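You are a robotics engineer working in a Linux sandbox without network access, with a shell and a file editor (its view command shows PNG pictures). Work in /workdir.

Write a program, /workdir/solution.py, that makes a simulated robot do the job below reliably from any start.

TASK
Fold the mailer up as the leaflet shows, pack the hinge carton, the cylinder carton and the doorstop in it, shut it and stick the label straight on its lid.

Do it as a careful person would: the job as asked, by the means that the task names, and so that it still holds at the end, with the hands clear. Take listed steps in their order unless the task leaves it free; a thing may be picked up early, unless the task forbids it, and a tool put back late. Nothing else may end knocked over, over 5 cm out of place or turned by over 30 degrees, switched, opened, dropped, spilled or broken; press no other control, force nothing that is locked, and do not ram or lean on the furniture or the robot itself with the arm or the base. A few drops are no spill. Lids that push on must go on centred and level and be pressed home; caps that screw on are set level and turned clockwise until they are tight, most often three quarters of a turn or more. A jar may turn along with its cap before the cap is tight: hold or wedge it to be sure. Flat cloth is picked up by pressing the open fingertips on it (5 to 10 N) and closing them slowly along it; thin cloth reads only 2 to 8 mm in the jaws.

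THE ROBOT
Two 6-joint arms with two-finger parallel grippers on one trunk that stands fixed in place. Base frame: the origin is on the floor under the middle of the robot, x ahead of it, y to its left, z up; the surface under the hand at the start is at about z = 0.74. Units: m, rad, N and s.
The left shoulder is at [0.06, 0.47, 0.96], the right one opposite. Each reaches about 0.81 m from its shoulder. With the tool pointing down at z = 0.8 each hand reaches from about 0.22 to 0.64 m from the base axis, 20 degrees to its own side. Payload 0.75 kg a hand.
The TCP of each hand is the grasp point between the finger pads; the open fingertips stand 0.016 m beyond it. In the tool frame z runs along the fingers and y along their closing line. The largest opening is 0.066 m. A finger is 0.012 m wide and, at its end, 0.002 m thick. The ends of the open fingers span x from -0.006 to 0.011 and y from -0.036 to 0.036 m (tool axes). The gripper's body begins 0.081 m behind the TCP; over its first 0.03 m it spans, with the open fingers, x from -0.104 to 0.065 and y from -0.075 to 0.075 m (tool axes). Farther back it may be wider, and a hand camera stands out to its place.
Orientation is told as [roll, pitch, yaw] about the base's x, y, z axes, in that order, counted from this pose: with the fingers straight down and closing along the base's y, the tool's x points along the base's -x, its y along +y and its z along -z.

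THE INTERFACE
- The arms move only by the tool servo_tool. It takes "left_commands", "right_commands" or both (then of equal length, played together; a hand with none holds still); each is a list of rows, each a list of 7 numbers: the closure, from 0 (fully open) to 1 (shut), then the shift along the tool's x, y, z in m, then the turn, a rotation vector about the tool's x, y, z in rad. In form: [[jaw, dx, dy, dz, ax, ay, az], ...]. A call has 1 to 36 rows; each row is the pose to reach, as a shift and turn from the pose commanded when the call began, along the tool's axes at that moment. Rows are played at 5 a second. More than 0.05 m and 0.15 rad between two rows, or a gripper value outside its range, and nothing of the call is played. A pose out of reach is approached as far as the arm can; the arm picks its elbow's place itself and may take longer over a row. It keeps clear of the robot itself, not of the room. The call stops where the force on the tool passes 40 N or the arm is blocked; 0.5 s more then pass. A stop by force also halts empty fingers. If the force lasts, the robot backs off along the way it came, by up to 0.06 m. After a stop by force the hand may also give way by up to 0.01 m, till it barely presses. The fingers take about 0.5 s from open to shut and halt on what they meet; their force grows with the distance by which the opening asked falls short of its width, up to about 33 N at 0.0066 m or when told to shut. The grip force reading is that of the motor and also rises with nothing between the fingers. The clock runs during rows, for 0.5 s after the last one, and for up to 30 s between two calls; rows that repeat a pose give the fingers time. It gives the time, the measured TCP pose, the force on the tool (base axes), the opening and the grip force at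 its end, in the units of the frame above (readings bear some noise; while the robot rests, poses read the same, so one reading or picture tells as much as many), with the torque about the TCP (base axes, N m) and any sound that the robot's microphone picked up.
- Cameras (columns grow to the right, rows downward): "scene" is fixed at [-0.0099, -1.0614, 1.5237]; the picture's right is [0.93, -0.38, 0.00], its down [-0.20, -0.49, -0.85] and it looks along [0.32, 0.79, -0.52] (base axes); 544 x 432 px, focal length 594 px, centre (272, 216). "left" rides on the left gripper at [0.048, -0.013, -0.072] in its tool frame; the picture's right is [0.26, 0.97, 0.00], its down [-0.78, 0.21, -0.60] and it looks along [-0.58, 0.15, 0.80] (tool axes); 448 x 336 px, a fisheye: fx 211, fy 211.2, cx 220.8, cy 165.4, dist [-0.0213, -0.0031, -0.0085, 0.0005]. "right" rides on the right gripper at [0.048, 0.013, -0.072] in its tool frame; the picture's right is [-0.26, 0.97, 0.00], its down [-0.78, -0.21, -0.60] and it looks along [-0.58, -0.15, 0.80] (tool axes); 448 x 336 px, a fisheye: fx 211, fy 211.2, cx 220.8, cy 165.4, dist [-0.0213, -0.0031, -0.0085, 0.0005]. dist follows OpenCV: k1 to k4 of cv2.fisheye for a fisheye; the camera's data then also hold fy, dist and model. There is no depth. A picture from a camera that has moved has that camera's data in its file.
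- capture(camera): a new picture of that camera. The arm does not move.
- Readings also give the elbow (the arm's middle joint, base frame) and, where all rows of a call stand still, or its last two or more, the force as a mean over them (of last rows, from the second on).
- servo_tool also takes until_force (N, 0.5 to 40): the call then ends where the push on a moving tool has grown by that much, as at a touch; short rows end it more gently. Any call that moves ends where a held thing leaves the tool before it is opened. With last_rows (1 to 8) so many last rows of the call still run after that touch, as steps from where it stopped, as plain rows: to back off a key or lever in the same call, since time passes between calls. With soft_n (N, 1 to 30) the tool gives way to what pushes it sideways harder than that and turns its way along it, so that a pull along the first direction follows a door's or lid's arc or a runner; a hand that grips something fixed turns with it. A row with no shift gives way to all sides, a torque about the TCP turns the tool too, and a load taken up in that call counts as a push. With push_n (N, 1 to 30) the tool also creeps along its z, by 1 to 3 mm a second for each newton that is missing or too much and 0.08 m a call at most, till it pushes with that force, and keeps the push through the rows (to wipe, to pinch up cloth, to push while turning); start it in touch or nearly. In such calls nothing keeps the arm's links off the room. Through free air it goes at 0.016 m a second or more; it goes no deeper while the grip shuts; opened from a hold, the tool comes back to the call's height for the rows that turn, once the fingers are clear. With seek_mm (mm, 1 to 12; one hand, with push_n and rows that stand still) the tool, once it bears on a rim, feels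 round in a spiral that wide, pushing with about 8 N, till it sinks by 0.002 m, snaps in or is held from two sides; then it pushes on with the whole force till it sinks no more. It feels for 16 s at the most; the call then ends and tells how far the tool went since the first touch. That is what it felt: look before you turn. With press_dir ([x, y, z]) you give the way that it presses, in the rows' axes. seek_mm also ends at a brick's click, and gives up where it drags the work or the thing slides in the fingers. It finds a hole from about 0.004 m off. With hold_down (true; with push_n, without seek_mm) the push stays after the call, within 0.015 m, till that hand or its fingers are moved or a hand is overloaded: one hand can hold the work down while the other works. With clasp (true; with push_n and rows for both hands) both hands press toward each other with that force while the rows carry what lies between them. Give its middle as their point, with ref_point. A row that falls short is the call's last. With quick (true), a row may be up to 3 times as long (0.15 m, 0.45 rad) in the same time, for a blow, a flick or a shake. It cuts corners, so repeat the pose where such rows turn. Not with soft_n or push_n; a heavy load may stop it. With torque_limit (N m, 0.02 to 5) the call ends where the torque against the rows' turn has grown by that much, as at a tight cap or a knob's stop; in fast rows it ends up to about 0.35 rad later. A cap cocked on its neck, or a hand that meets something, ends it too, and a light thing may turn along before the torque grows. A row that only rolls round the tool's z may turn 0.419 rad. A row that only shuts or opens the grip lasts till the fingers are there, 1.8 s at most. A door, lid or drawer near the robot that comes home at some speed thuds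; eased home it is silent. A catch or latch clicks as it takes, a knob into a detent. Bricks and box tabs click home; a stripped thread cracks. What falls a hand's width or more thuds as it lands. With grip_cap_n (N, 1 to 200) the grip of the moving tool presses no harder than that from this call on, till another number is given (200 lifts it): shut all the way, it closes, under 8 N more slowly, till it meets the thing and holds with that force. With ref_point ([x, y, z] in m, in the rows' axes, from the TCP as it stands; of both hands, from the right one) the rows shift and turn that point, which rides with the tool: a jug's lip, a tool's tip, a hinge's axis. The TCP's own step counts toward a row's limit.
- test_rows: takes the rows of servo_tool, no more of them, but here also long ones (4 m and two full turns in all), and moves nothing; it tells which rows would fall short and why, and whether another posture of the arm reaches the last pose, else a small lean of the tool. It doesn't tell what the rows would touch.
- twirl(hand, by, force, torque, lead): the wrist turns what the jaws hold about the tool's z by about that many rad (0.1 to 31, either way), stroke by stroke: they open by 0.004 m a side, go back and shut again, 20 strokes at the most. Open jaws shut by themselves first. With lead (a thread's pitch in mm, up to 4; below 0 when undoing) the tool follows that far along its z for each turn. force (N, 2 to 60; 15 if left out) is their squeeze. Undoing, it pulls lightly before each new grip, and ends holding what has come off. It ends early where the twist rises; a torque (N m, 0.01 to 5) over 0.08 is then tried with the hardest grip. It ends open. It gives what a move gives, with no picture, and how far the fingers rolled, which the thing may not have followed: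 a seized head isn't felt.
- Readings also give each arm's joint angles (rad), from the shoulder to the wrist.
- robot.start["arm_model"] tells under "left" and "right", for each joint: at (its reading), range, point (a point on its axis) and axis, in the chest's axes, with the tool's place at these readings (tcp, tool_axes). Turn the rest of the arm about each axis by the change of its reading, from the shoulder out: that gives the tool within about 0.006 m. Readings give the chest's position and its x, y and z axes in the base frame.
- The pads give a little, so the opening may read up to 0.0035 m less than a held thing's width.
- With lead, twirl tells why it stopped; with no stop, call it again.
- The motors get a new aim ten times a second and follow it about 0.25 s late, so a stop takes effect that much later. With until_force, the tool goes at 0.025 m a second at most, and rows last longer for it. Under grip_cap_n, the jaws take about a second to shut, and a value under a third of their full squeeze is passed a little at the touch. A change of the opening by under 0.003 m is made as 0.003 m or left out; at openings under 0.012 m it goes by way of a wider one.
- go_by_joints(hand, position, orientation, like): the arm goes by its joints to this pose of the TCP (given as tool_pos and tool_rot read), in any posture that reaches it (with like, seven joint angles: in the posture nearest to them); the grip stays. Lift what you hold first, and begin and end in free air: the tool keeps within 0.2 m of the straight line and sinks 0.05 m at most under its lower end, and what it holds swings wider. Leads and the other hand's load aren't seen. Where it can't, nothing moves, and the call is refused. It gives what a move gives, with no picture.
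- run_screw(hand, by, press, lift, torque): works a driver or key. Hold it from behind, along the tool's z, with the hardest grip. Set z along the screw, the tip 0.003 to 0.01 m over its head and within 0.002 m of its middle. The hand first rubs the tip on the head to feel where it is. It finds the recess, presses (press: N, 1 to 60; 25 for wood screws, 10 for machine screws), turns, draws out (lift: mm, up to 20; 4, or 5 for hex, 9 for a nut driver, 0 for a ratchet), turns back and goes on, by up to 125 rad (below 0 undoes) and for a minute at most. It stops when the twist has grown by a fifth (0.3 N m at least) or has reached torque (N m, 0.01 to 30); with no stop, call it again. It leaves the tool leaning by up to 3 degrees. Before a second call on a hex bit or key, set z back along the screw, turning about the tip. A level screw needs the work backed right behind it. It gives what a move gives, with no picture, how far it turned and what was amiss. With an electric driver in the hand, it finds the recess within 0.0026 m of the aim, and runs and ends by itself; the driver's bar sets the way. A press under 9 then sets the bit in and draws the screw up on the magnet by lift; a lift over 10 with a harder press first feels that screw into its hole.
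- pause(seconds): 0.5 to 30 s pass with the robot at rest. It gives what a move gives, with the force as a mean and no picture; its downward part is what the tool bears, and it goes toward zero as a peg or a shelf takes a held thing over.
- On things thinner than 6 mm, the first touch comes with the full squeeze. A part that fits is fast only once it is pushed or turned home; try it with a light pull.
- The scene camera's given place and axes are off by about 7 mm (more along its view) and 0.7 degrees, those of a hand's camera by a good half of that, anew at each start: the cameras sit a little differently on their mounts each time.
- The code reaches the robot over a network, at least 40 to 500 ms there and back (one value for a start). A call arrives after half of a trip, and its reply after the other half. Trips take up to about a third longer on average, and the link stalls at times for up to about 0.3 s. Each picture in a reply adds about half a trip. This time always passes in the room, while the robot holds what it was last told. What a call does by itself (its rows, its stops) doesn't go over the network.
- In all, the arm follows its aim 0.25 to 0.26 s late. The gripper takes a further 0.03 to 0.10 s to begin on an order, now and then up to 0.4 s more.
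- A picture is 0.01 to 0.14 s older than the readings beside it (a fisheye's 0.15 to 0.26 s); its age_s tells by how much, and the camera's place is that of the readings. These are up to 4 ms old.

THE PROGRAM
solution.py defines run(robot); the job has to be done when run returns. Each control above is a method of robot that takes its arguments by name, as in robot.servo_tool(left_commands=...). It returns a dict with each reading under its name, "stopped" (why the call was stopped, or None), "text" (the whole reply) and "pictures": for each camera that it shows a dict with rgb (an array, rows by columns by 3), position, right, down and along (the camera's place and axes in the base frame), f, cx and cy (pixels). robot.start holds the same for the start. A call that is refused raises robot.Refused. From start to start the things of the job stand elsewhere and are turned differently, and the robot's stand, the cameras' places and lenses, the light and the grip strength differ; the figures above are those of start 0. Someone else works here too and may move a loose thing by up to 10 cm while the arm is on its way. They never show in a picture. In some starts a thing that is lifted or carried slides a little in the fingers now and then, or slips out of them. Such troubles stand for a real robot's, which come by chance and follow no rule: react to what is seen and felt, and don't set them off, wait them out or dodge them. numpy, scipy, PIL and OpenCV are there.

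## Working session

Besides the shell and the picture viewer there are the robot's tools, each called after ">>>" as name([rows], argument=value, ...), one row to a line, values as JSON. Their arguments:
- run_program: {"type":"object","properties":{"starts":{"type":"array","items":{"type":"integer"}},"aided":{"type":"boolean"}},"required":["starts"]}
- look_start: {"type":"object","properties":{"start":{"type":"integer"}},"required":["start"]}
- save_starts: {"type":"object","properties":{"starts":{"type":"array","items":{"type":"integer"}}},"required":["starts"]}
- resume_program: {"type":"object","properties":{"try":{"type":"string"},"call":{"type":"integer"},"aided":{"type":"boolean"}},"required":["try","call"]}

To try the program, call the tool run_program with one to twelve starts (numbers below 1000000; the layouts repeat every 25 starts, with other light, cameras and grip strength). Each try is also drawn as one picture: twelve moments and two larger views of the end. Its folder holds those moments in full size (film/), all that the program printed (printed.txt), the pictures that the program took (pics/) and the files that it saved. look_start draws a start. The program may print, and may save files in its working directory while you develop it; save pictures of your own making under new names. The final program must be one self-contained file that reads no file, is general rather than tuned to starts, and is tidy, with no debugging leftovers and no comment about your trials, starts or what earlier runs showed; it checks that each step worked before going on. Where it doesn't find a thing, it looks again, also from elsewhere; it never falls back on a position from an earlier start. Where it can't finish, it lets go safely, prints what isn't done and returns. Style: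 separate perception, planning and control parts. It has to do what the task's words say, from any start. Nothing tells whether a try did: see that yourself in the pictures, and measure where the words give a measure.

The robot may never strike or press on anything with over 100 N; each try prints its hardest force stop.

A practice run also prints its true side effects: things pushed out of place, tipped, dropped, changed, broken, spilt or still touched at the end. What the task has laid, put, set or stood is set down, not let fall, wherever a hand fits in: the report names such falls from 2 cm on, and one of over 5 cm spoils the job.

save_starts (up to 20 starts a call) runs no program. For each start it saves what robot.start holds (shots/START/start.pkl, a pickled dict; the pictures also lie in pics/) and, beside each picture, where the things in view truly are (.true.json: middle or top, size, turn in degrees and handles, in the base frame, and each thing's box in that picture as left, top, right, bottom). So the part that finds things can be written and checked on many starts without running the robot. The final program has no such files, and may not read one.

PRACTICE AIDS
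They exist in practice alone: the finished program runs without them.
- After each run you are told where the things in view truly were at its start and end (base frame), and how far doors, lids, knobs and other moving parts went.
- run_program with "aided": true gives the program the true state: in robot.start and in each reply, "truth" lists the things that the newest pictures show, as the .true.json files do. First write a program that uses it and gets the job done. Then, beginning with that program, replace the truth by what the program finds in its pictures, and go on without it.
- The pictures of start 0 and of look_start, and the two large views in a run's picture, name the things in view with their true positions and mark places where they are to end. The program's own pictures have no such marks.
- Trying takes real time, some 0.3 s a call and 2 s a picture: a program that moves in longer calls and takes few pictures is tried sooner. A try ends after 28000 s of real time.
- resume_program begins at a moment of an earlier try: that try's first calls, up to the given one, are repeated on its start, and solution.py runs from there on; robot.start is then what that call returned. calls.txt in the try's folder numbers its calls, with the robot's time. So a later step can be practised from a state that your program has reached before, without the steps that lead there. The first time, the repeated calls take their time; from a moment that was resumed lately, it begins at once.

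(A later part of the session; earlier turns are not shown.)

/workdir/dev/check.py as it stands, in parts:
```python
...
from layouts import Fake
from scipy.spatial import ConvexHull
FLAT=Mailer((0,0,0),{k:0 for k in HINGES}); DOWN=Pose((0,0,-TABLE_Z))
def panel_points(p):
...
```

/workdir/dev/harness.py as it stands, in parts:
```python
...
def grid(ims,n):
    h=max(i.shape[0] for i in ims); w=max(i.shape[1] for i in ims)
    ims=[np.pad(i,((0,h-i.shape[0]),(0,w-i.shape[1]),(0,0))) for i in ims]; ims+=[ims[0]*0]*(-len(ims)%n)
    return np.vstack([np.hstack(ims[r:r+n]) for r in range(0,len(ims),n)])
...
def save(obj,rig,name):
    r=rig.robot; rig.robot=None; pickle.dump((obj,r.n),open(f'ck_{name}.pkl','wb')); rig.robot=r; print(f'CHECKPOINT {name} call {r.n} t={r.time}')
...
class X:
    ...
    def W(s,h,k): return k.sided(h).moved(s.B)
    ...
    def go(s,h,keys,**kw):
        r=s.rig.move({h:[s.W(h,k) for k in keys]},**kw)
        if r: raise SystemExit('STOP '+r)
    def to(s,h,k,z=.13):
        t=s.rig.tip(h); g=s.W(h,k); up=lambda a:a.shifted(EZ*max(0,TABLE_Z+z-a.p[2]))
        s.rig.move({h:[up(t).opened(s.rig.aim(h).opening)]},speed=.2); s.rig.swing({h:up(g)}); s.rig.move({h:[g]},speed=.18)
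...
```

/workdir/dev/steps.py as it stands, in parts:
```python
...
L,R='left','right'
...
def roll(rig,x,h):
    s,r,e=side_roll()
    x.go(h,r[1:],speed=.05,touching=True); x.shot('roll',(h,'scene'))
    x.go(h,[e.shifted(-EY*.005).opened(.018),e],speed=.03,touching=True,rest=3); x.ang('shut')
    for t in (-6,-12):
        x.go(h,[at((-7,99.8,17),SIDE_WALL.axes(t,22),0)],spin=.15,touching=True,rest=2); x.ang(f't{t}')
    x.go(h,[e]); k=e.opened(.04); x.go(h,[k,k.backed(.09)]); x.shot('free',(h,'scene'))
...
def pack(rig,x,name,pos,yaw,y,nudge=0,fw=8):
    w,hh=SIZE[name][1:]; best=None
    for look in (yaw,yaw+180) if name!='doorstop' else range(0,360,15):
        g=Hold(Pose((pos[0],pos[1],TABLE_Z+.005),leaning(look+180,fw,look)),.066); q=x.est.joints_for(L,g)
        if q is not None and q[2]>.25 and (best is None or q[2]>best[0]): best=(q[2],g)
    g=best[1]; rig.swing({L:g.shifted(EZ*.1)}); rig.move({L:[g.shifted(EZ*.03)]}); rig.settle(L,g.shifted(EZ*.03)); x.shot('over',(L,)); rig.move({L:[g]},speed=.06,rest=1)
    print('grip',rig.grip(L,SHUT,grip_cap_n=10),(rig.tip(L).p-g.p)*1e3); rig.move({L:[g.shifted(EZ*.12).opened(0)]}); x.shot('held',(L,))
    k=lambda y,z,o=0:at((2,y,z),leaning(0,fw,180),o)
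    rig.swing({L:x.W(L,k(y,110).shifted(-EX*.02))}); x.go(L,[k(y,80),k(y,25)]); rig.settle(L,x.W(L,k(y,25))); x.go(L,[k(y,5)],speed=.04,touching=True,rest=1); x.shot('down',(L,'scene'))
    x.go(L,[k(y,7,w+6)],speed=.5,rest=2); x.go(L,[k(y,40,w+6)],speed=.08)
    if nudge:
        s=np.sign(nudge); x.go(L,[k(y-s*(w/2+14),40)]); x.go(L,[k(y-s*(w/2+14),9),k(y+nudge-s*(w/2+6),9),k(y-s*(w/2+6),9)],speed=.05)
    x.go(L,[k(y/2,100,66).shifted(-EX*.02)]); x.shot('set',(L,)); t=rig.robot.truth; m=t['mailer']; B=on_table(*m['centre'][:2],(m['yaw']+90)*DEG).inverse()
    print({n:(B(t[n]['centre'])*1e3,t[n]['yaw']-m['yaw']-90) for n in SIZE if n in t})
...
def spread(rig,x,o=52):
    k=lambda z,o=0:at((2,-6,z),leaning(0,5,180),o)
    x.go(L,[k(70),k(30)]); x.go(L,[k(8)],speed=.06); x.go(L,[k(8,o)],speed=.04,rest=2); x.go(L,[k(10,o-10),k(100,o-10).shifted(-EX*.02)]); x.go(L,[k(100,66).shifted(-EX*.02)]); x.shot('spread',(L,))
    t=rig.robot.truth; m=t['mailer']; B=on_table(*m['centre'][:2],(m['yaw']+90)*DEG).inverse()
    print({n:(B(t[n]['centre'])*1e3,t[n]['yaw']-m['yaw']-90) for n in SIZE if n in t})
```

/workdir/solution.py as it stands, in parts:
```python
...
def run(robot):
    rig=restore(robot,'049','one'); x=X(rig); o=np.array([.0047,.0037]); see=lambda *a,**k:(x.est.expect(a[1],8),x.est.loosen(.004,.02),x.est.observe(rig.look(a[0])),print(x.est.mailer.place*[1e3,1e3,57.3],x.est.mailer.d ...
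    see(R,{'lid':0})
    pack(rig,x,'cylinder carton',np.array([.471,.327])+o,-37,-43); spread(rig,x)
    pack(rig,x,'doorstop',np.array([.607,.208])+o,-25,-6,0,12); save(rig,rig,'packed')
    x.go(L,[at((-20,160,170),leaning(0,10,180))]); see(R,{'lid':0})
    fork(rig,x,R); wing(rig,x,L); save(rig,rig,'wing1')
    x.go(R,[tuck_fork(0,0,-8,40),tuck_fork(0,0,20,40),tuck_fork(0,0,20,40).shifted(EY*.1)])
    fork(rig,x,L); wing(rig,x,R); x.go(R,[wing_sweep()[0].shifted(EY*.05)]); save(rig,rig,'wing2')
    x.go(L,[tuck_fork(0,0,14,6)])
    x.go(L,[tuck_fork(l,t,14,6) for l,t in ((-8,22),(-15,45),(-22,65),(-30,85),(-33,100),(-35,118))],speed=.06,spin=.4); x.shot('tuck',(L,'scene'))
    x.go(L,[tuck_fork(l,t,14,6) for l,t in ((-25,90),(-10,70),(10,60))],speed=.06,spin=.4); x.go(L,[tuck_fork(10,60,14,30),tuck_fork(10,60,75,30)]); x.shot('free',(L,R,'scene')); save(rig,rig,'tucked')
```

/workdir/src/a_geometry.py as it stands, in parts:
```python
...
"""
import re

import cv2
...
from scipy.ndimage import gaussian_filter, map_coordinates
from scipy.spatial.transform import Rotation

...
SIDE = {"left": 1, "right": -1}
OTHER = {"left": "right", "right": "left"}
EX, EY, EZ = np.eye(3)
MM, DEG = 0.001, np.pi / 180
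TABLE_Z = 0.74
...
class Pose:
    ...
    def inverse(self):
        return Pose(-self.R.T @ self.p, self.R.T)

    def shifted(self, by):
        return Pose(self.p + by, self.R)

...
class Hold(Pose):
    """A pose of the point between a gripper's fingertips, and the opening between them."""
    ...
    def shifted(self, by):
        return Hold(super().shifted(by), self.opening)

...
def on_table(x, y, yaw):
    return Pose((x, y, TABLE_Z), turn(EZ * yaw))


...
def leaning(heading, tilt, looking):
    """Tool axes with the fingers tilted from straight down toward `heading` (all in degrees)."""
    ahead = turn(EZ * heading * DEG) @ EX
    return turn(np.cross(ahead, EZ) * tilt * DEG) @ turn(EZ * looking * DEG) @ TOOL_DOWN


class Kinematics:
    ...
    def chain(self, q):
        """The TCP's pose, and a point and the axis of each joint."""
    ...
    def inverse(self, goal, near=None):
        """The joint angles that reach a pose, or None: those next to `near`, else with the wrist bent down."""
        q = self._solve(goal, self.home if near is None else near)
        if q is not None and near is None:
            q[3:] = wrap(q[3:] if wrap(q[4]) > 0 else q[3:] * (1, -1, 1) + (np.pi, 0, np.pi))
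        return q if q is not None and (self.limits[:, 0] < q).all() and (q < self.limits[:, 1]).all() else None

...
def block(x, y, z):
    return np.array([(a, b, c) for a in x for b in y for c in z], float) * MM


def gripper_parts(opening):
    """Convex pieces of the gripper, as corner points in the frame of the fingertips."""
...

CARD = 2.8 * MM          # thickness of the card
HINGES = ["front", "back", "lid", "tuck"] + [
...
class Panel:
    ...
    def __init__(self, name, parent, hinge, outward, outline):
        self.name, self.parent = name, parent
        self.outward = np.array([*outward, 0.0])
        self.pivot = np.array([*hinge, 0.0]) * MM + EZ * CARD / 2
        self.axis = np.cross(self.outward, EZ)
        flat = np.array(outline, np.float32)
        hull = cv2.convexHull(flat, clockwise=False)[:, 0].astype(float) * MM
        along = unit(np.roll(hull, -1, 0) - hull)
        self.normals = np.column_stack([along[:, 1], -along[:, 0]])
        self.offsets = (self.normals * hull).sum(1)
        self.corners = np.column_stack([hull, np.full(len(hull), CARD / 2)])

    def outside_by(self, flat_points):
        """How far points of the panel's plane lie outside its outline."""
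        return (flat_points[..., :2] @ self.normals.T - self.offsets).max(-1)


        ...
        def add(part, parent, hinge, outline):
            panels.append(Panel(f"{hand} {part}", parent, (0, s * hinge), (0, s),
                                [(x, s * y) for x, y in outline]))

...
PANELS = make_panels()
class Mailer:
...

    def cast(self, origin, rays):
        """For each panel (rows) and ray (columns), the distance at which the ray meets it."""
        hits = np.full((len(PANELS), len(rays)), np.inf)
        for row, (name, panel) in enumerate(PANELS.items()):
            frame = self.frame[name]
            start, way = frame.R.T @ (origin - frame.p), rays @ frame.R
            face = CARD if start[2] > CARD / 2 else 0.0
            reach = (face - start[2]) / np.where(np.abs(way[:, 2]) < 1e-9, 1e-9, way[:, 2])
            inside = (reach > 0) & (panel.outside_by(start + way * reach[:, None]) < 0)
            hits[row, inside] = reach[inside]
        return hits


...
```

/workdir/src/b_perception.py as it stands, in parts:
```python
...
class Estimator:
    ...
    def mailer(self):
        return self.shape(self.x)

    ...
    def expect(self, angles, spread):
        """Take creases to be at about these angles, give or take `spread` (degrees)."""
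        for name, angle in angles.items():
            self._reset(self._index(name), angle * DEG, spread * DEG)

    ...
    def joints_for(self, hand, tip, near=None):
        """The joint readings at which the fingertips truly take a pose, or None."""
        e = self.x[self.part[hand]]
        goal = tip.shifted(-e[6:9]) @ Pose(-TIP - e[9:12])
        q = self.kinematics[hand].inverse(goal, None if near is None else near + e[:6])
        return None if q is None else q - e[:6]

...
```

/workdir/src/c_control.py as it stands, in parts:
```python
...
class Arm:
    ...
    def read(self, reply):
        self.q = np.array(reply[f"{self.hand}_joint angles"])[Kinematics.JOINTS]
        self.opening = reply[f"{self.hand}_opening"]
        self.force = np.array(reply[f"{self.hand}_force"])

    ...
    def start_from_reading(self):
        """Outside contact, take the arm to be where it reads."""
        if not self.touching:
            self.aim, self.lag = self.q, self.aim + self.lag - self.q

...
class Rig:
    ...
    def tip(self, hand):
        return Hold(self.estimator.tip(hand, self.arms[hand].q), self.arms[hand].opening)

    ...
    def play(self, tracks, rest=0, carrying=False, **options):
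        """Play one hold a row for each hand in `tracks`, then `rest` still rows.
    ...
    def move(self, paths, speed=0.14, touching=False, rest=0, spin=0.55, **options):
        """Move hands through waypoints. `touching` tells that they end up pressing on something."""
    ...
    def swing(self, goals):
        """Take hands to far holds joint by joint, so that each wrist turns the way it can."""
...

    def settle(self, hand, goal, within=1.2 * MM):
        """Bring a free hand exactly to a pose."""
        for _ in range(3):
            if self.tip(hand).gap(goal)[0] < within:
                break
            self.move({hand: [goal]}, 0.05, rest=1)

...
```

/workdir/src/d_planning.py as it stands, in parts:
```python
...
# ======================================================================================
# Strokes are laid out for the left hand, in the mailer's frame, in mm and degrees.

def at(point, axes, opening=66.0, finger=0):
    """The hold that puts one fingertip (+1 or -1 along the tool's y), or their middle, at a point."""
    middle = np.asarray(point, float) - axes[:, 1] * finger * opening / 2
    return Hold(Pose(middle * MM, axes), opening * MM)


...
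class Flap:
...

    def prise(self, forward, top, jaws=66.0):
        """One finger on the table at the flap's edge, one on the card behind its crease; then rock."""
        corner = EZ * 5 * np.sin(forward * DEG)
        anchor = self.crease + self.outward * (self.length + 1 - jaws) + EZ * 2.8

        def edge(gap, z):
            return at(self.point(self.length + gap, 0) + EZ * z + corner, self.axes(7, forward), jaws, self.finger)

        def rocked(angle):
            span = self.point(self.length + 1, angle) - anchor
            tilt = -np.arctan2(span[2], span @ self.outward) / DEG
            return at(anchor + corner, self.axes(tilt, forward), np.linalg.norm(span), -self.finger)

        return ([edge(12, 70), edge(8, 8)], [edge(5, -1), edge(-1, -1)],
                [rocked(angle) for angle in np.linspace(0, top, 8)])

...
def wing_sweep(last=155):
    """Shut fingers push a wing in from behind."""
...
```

```bash
cd /workdir; python - <<'E'
s=open('src/a_geometry.py').read()
s=s.replace("from scipy.spatial.transform import Rotation","from scipy.spatial import ConvexHull\nfrom scipy.spatial.transform import Rotation").replace("import re\n","import heapq\nimport re\n")
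s=s.replace('''    def outside_by(self, flat_points):''','''        grid = np.mgrid[-0.126:0.3:0.014, -0.238:0.24:0.014, CARD / 2:CARD].reshape(3, -1).T
        rim = [np.linspace(a, b, int(np.linalg.norm(b - a) / 0.01) + 1, endpoint=False)
               for a, b in zip(self.corners, np.roll(self.corners, -1, 0))]
        self.cloud = np.vstack(rim + [grid[self.outside_by(grid) < -0.004]])

    def outside_by(self, flat_points):''').replace("np.full(len(hull), CARD / 2)])\n\n        grid","np.full(len(hull), CARD / 2)])\n        grid")
s=s.replace('''    def cast(self, origin, rays):''','''    def cloud(self):
        return np.vstack([self.frame[name](panel.cloud) for name, panel in PANELS.items()])

    def cast(self, origin, rays):''')
s=s.replace('''CARD = 2.8 * MM ''','''def box_cloud(corners, step=0.02):
    """Points all over a box given by its eight corners, in the order of `block`."""
    spans = corners[[4, 2, 1]] - corners[0]
    shares = np.stack(np.meshgrid(*(np.linspace(0, 1, int(np.linalg.norm(span) / step) + 2) for span in spans)), -1)
    shares = shares.reshape(-1, 3)
    return corners[0] + shares[((shares == 0) | (shares == 1)).any(1)] @ spans


CARD = 2.8 * MM ''')
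open('src/a_geometry.py','w').write(s)
s=open('src/d_planning.py').read()
a=s.index('# Strokes are laid out')
s=s[:a]+'''
class Obstacles:
    """A cloud of points that a hand has to keep clear of, besides the table and the robot's stand."""

    STAND_X, STAND_Z = 0.175, 0.86
    PLANES = [np.unique(ConvexHull(part).equations.round(5), axis=0) for part in gripper_parts(0)]
    LOAD = block((-48, 48), (-30, 30), (-20, 8))

    def __init__(self, clouds, loaded=False):
        self.points = np.vstack([np.empty((0, 3)), *clouds])
        self.loaded = loaded

    def clearance(self, hold, table=True):
        """How far a gripper at this hold is from the nearest obstacle (below 0: in it)."""
        parts = gripper_parts(hold.opening) + [self.LOAD] * self.loaded
        corners = hold(np.vstack(parts))
        least = np.maximum(corners[:, 0] - self.STAND_X, corners[:, 2] - self.STAND_Z).min() + 0.02
        least = min(least, 0.06, corners[:, 2].min() - TABLE_Z if table else 1.0)
        points = hold.inverse()(self.points)
        points = points[(np.abs(points - (-0.025, 0, -0.115)) < (0.145, 0.135, 0.185)).all(1)]
        for k, part in enumerate(parts):
            gaps = np.maximum(part.min(0) - points, points - part.max(0)).max(1)
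            if k in (0, 2):
                near = points[gaps < least] - EY * (1 - k) * hold.opening / 2
                gaps = np.maximum(gaps[gaps < least], (near @ self.PLANES[k][:, :3].T + self.PLANES[k][:, 3]).max(1))
            least = gaps.min(initial=least)
        return least


def arm_cloud(estimator, hand, q, opening):
    """Points on a gripper and its forearm."""
    hold = estimator.tip(hand, q)
    parts = gripper_parts(opening)
    fingers = [np.linspace(part[:4], part[-4:], 5).reshape(-1, 3) for part in parts[0:3:2]]
    joints = estimator.kinematics[hand].chain(q)[1]
    forearm = np.linspace(joints[2], joints[4], 16)[:, None] + np.vstack([np.eye(3), -np.eye(3)]) * 0.03
    return np.vstack([hold(np.vstack(fingers + [box_cloud(part) for part in parts[4:]])), forearm.reshape(-1, 3)])


def find_route(estimator, hand, start, goal, opening, obstacles, margin):
    """Joint readings, from `start` to `goal`, between which the hand can move straight with room to spare."""
    def hold(q):
        return Hold(estimator.tip(hand, q), opening)

    nodes, ends = [start, goal], [hold(start), hold(goal)]
    tight = [min(obstacles.clearance(end), margin) - 1.5 * MM for end in ends]
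    for q, end in zip((start, goal), ends):
        out, other = EY * SIDE[hand], ends[end is ends[0]]
        shifts = [EZ * 0.04, EZ * 0.09, EZ * 0.15, -end.R[:, 2] * 0.05, -end.R[:, 2] * 0.1,
                  out * 0.1, out * 0.2, out * 0.1 + EZ * 0.08, out * 0.2 + EZ * 0.08,
                  -EX * 0.04 + EZ * 0.08, -EX * 0.06 + out * 0.12 + EZ * 0.08, other.p - end.p + EZ * 0.08,
                  np.array([0.33, SIDE[hand] * 0.3, 0.92]) - end.p]
        found = (estimator.joints_for(hand, end.shifted(shift), q) for shift in shifts)
        nodes += [q for q in found if q is not None and q[2] > 0.25 and obstacles.clearance(hold(q)) > margin * 0.8]

    def length(a, b):
        return np.linalg.norm((a - b) * (0.5, 0.5, 0.35, 0.15, 0.25, 0.12))

    def free(a, b):
        shares = np.linspace(0, 1, int(length(a, b) / 0.015) + 3)[1:-1]
        for share in shares[np.argsort(np.arange(len(shares)) % 4, kind="stable")]:
            q = a + (b - a) * share
            wanted = min(margin * 0.8, *(room + 0.12 * length(q, end) for room, end in zip(tight, (start, goal))))
            if obstacles.clearance(hold(q)) < wanted:
                return False
        return True

    queue, reached = [(0.0, 0.0, [0])], set()
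    while queue:
        _, cost, path = heapq.heappop(queue)
        last = nodes[path[-1]]
        if path[-1] in reached or (len(path) > 1 and not free(nodes[path[-2]], last)):
            continue
        if path[-1] == 1:
            return [nodes[k] for k in path]
        reached.add(path[-1])
        for k, node in enumerate(nodes):
            if k not in reached:
                further = cost + length(last, node) + 0.01
                heapq.heappush(queue, (further + length(node, goal), further, path + [k]))
    return None


'''+s[a:]
open('src/d_planning.py','w').write(s)
s=open('src/c_control.py').read()
s=s.replace('''    def settle(self''','''    def follow(self, routes, openings, **options):
        """Take free hands along routes given as joint readings."""
        tracks = {}
        for hand, route in routes.items():
            arm = self.arms[hand]
            arm.touching = False
            arm.start_from_reading()
            tracks[hand] = []
            for a, b in zip(route[:-1], route[1:]):
                gap = self.estimator.tip(hand, a).gap(self.estimator.tip(hand, b))
                count = int(max(np.abs(b - a).max() / 0.135, *np.divide(gap, (0.036, 0.135)))) + 1
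                tracks[hand] += [Hold(self.estimator.tip(hand, q), openings[hand])
                                 for q in np.linspace(a, b, count + 1)[1:]] 
                tracks[hand] += tracks[hand][-1:]
        return self.play(tracks, **options)

    def settle(self''')
open('src/c_control.py','w').write(s)
s=open('dev/harness.py').read()
a=s.index("    def to(s,h,k,z=.13):"); b=s.index("    def prise(s")
s=s[:a]+'''    def to(s,h,k,z=0,world=False,loaded=False):
        g=k if world else s.W(h,k); A=s.rig.arms; o=OTHER[h]; t=time.process_time()
        ob=Obstacles([s.est.mailer.cloud(),arm_cloud(s.est,o,A[o].q,A[o].opening),box_cloud(on_table(.493,-.383,6*DEG)(block((-65,60),(-62,62),(0,76))))],loaded)
        q=s.est.joints_for(h,g)
        if q is None: raise SystemExit('NOIK')
        for m in (.022,.012,.005):
            r=find_route(s.est,h,A[h].q,q,A[h].opening if loaded else g.opening,ob,m)
            if r: break
        if m<.02 or time.process_time()-t>1: print('route',m,r and len(r),round(time.process_time()-t,1))
        r=s.rig.follow({h:r},{h:g.opening})
        if r: raise SystemExit('STOP '+r)
'''+s[b:]
open('dev/harness.py','w').write(s)
s=open('dev/steps.py').read()
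s=s.replace("rig.swing({L:g.shifted(EZ*.1)}); rig.move({L:[g.shifted(EZ*.03)]});","x.to(L,g.shifted(EZ*.04),world=True);")
s=s.replace("rig.swing({L:x.W(L,k(y,110).shifted(-EX*.02))});","x.to(L,k(y,90).shifted(-EX*.01),loaded=True);")
s=s.replace("x.go(L,[k(70),k(30)])","x.to(L,k(70)); x.go(L,[k(30)])")
open('dev/steps.py','w').write(s)
s=open('solution.py').read()
s=s.replace("x.go(L,[at((-20,160,170),leaning(0,10,180))])","x.to(L,at((-20,160,170),leaning(0,10,180)))").replace("save(rig,rig,'wing1')","save(rig,rig,'wing1'); x.est.expect({'left wing':80},5)").replace("x.go(R,[wing_sweep()[0].shifted(EY*.05)]);","x.est.expect({'right wing':80},5); x.go(R,[wing_sweep()[0].shifted(EY*.05)]);")
open('solution.py','w').write(s)
E
python -c "
import sys; sys.path.insert(0,'dev')
from steps import *
print(sum(len(p.cloud) for p in PANELS.values()))"
```

```text
1263
```

>>> resume_program(try="049_start21", call=316, aided=true)

```text
start 21: the program ran to its end; ended at 573 s after 88 calls; force stops 0; side effects: none; picture: runs/051_start21/film.png
truly, at the start (base frame, m): mailer middle [0.353, -0.014, 0.741], turned -85.0 degrees; hinge carton middle [0.369, 0.321, 0.749], turned 62.0 degrees; mailer inside top [0.357, -0.014, 0.743], turned -85.0 degrees; cylinder carton middle [0.471, 0.327, 0.75], turned -37.0 degrees; doorstop middle [0.607, 0.208, 0.75], turned -28.0 degrees; label middle [0.446, -0.392, 0.815], turned -84.0 degrees; mailer right outer wall middle [0.365, -0.149, 0.741], turned to 0.0 degrees (shut 90.0, open 0.0); mailer right front ear middle [0.272, -0.149, 0.741], turned to -0.0 degrees (shut 90.0, open 0.0); mailer right wall top middle [0.368, -0.184, 0.741], turned to 0.0 degrees (shut 90.0, open 0.0); mailer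 front wall middle [0.26, -0.023, 0.741], turned to 0.0 degrees (shut 90.0, open 0.0); mailer right back ear middle [0.455, -0.133, 0.741], turned to 0.0 degrees (shut 90.0, open 0.0); mailer right inner wall middle [0.371, -0.218, 0.741], turned to 0.0 degrees (shut 90.0, open 0.0); mailer back wall middle [0.445, -0.006, 0.741], turned to -0.0 degrees (shut 90.0, open 0.0); mailer left outer wall middle [0.341, 0.12, 0.741], turned to 0.0 degrees (shut 90.0, open 0.0); mailer left front ear middle [0.25, 0.104, 0.741], turned to -0.0 degrees (shut 90.0, open 0.0); mailer right lid wing middle [0.547, -0.113, 0.741], turned to 0.0 degrees (shut 90.0, open 0.0)
truly, at the end (base frame, m): mailer middle [0.382, 0.019, 0.741], turned -79.0 degrees; hinge carton middle [0.361, 0.059, 0.752], turned 11.0 degrees; mailer inside top [0.386, 0.02, 0.743], turned -79.0 degrees; cylinder carton middle [0.389, -0.042, 0.753], turned 15.0 degrees; doorstop middle [0.37, 0.01, 0.753], turned 15.0 degrees; label middle [0.446, -0.392, 0.815], turned -84.0 degrees; mailer tuck flap middle [0.422, 0.027, 0.945], turned to 40.2 degrees (shut 90.0, open 0.0); mailer left lid wing middle [0.418, 0.144, 0.865], turned to 1.0 degrees (shut 90.0, open 0.0); mailer lid middle [0.441, 0.03, 0.864], turned to -0.6 degrees (shut 90.0, open 0.0); mailer left wall top middle [0.363, 0.117, 0.805], turned to 81.1 degrees (shut 90.0, open 0.0); mailer right lid wing middle [0.463, -0.083, 0.865], turned to 1.3 degrees (shut 90.0, open 0.0); mailer left front ear middle [0.329, 0.11, 0.772], turned to 89.5 degrees (shut 90.0, open 0.0); mailer left inner wall middle [0.364, 0.113, 0.775], turned to 98.2 degrees (shut 90.0, open 0.0); mailer front wall middle [0.322, 0.007, 0.773], turned to 89.5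 degrees (shut 90.0, open 0.0); mailer left outer wall middle [0.362, 0.12, 0.773], turned to 89.6 degrees (shut 90.0, open 0.0); mailer right wall top middle [0.402, -0.079, 0.805], turned to 80.8 degrees (shut 90.0, open 0.0)
truly, parts that move: mailer right outer wall turns from 90 (shut) to 0 (open) degrees: 0 at the start, 0 to 89.6 on the way, 89.6 at the end; mailer right front ear turns from 90 (shut) to 0 (open) degrees: -0 at the start, -0 to -0 on the way, -0 at the end; mailer right wall top turns from 90 (shut) to 0 (open) degrees: 0 at the start, 0 to 80.8 on the way, 80.8 at the end; mailer front wall turns from 90 (shut) to 0 (open) degrees: 0 at the start, 0 to 89.5 on the way, 89.5 at the end; mailer right back ear turns from 90 (shut) to 0 (open) degrees: 0 at the start, 0 to 89.5 on the way, 89.5 at the end; mailer right inner wall turns from 90 (shut) to 0 (open) degrees: 0 at the start, 0 to 98.5 on the way, 98.4 at the end; mailer back wall turns from 90 (shut) to 0 (open) degrees: -0 at the start, -0 to 91.2 on the way, 91.2 at the end; mailer left outer wall turns from 90 (shut) to 0 (open) degrees: 0 at the start, 0 to 89.6 on the way, 89.6 at the end
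 ,  13. ]), 1.0), 'doorstop': (array([236.9, 217.7,  10. ]), -25.0)}
over | mailer [0.359, 0.003, 0.741] -3.0 t0 Rtop=81 Router=90 Rinner=98 Lwing=-1 lid=-1 Lback ear=90 back=89 front=89 | l:[238.7 214.   34.7] Fz3 o65.5 r:[   1.2 -200.4  159.5] Fz0 o65.7
grip 0.0363 [-2.   1.4 -3.6]
held | mailer [0.359, 0.003, 0.741] -3.0 t0 Rtop=81 Router=90 Rinner=98 Lwing=-1 lid=-1 back=89 Lback ear=90 front=89 | l:[238.5 214.4 123.4] Fz-5 o36.3 r:[   1.2 -200.4  159.5] Fz-0 o65.7
down | mailer [0.359, 0.003, 0.741] -3.0 t0 front=89 back=89 Rinner=98 Router=90 Linner=98 Rtop=81 Rback ear=90 Louter=90 Lfront ear=90 Ltop=81 | l:[ 3.2 -8.  11.2] Fz7 o36.1 r:[   1.3 -200.3  160.3] Fz-0 o65.7
set | mailer [0.359, 0.003, 0.741] -3.0 t0 front=89 lid=-1 Rtop=81 Ltop=81 back=89 Rinner=98 Linner=98 Lfront ear=90 Router=90 | l:[-18.2  -3.3  98.2] Fz-3 o65.7 r:[   1.3 -200.3  160.3] Fz-0 o65.7
{'hinge carton': (array([-0.7, 51. , 12. ]), -2.0), 'cylinder carton': (array([  1.9, -55. ,  13. ]), 3.0), 'doorstop': (array([ 1.3, -5.9, 13. ]), 2.0)}
CHECKPOINT packed call 369 t=516.3
[364.5   7.7  -3. ] -1.6156236630352434
wing | mailer [0.342, -0.016, 0.741] 12.0 t0 Lwing=1 Ltop=81 Rtop=81 Louter=90 Lfront ear=90 Linner=98 Router=90 Lback ear=90 Rinner=98 tuck=-1 lid=-2 back=90 | l:[ 46.9  59.7 138.4] Fz2 o0.8 r:[ 62.7 -61.  171.8] Fz1 o5.1
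rest mailer [0.345, -0.004, 0.742] 3.0 t0 tuck=-1 Lwing=1 lid=-2 Rtop=81 Ltop=81 Rback ear=90 back=89 Lback ear=90 Rinner=98
CHECKPOINT wing1 call 380 t=536.4
wing | mailer [0.347, 0.038, 0.741] -20.0 t0 Rwing=2 lid=-1 Lwing=1 Rtop=81 Rback ear=90 Rinner=98 Router=90 back=90 Ltop=81 | l:[ 61.8  61.5 169.7] Fz2 o6.1 r:[ 42.2 -57.5 135. ] Fz2 o0.0
rest mailer [0.348, 0.038, 0.741] -20.0 t0 lid=-1 Lwing=1 Rwing=1 Ltop=81 back=90 Lback ear=90 Linner=98 Rtop=81 Louter=90
CHECKPOINT wing2 call 391 t=557.4
  [393] stopped in row 6 (left hand): the held thing left the tool; the commanded pose is now the measured one
  [395] stopped in row 5 (left hand): the held thing left the tool; the commanded pose is now the measured one
tuck | mailer [0.416, 0.012, 0.742] -5.0 t0 tuck=82 Lwing=1 Ltop=81 Rwing=1 back=88 Lback ear=90 Linner=98 Louter=90 Lfront ear=90 Rtop=81 | l:[122.2  59.6 180.5] Fz14 o9.1 r:[  81.7 -222.5  163.1] Fz1 o0.0
free | mailer [0.382, 0.019, 0.741] 11.0 t0 tuck=40 Lwing=1 Ltop=81 Rwing=1 Lfront ear=90 Linner=98 front=90 Louter=90 Rtop=81 | l:[-26.   61.3 204.8] Fz-4 o30.4 r:[  82.4 -222.3  163.7] Fz2 o0.0
CHECKPOINT tucked call 404 t=572.4
```

```bash
cd /workdir; ls; wc -l src/* dev/*.py
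```

```text
dev
pics
runs
shots
solution.py
src
start0
tmp
  357 src/a_geometry.py
  383 src/b_perception.py
  238 src/c_control.py
  259 src/d_planning.py
   27 dev/cam.py
   66 dev/check.py
   35 dev/errfit.py
   63 dev/flatfit.py
  101 dev/harness.py
   31 dev/kin0.py
   30 dev/layouts.py
    7 dev/mosaic.py
   12 dev/sel.py
   60 dev/steps.py
 1669 total
```

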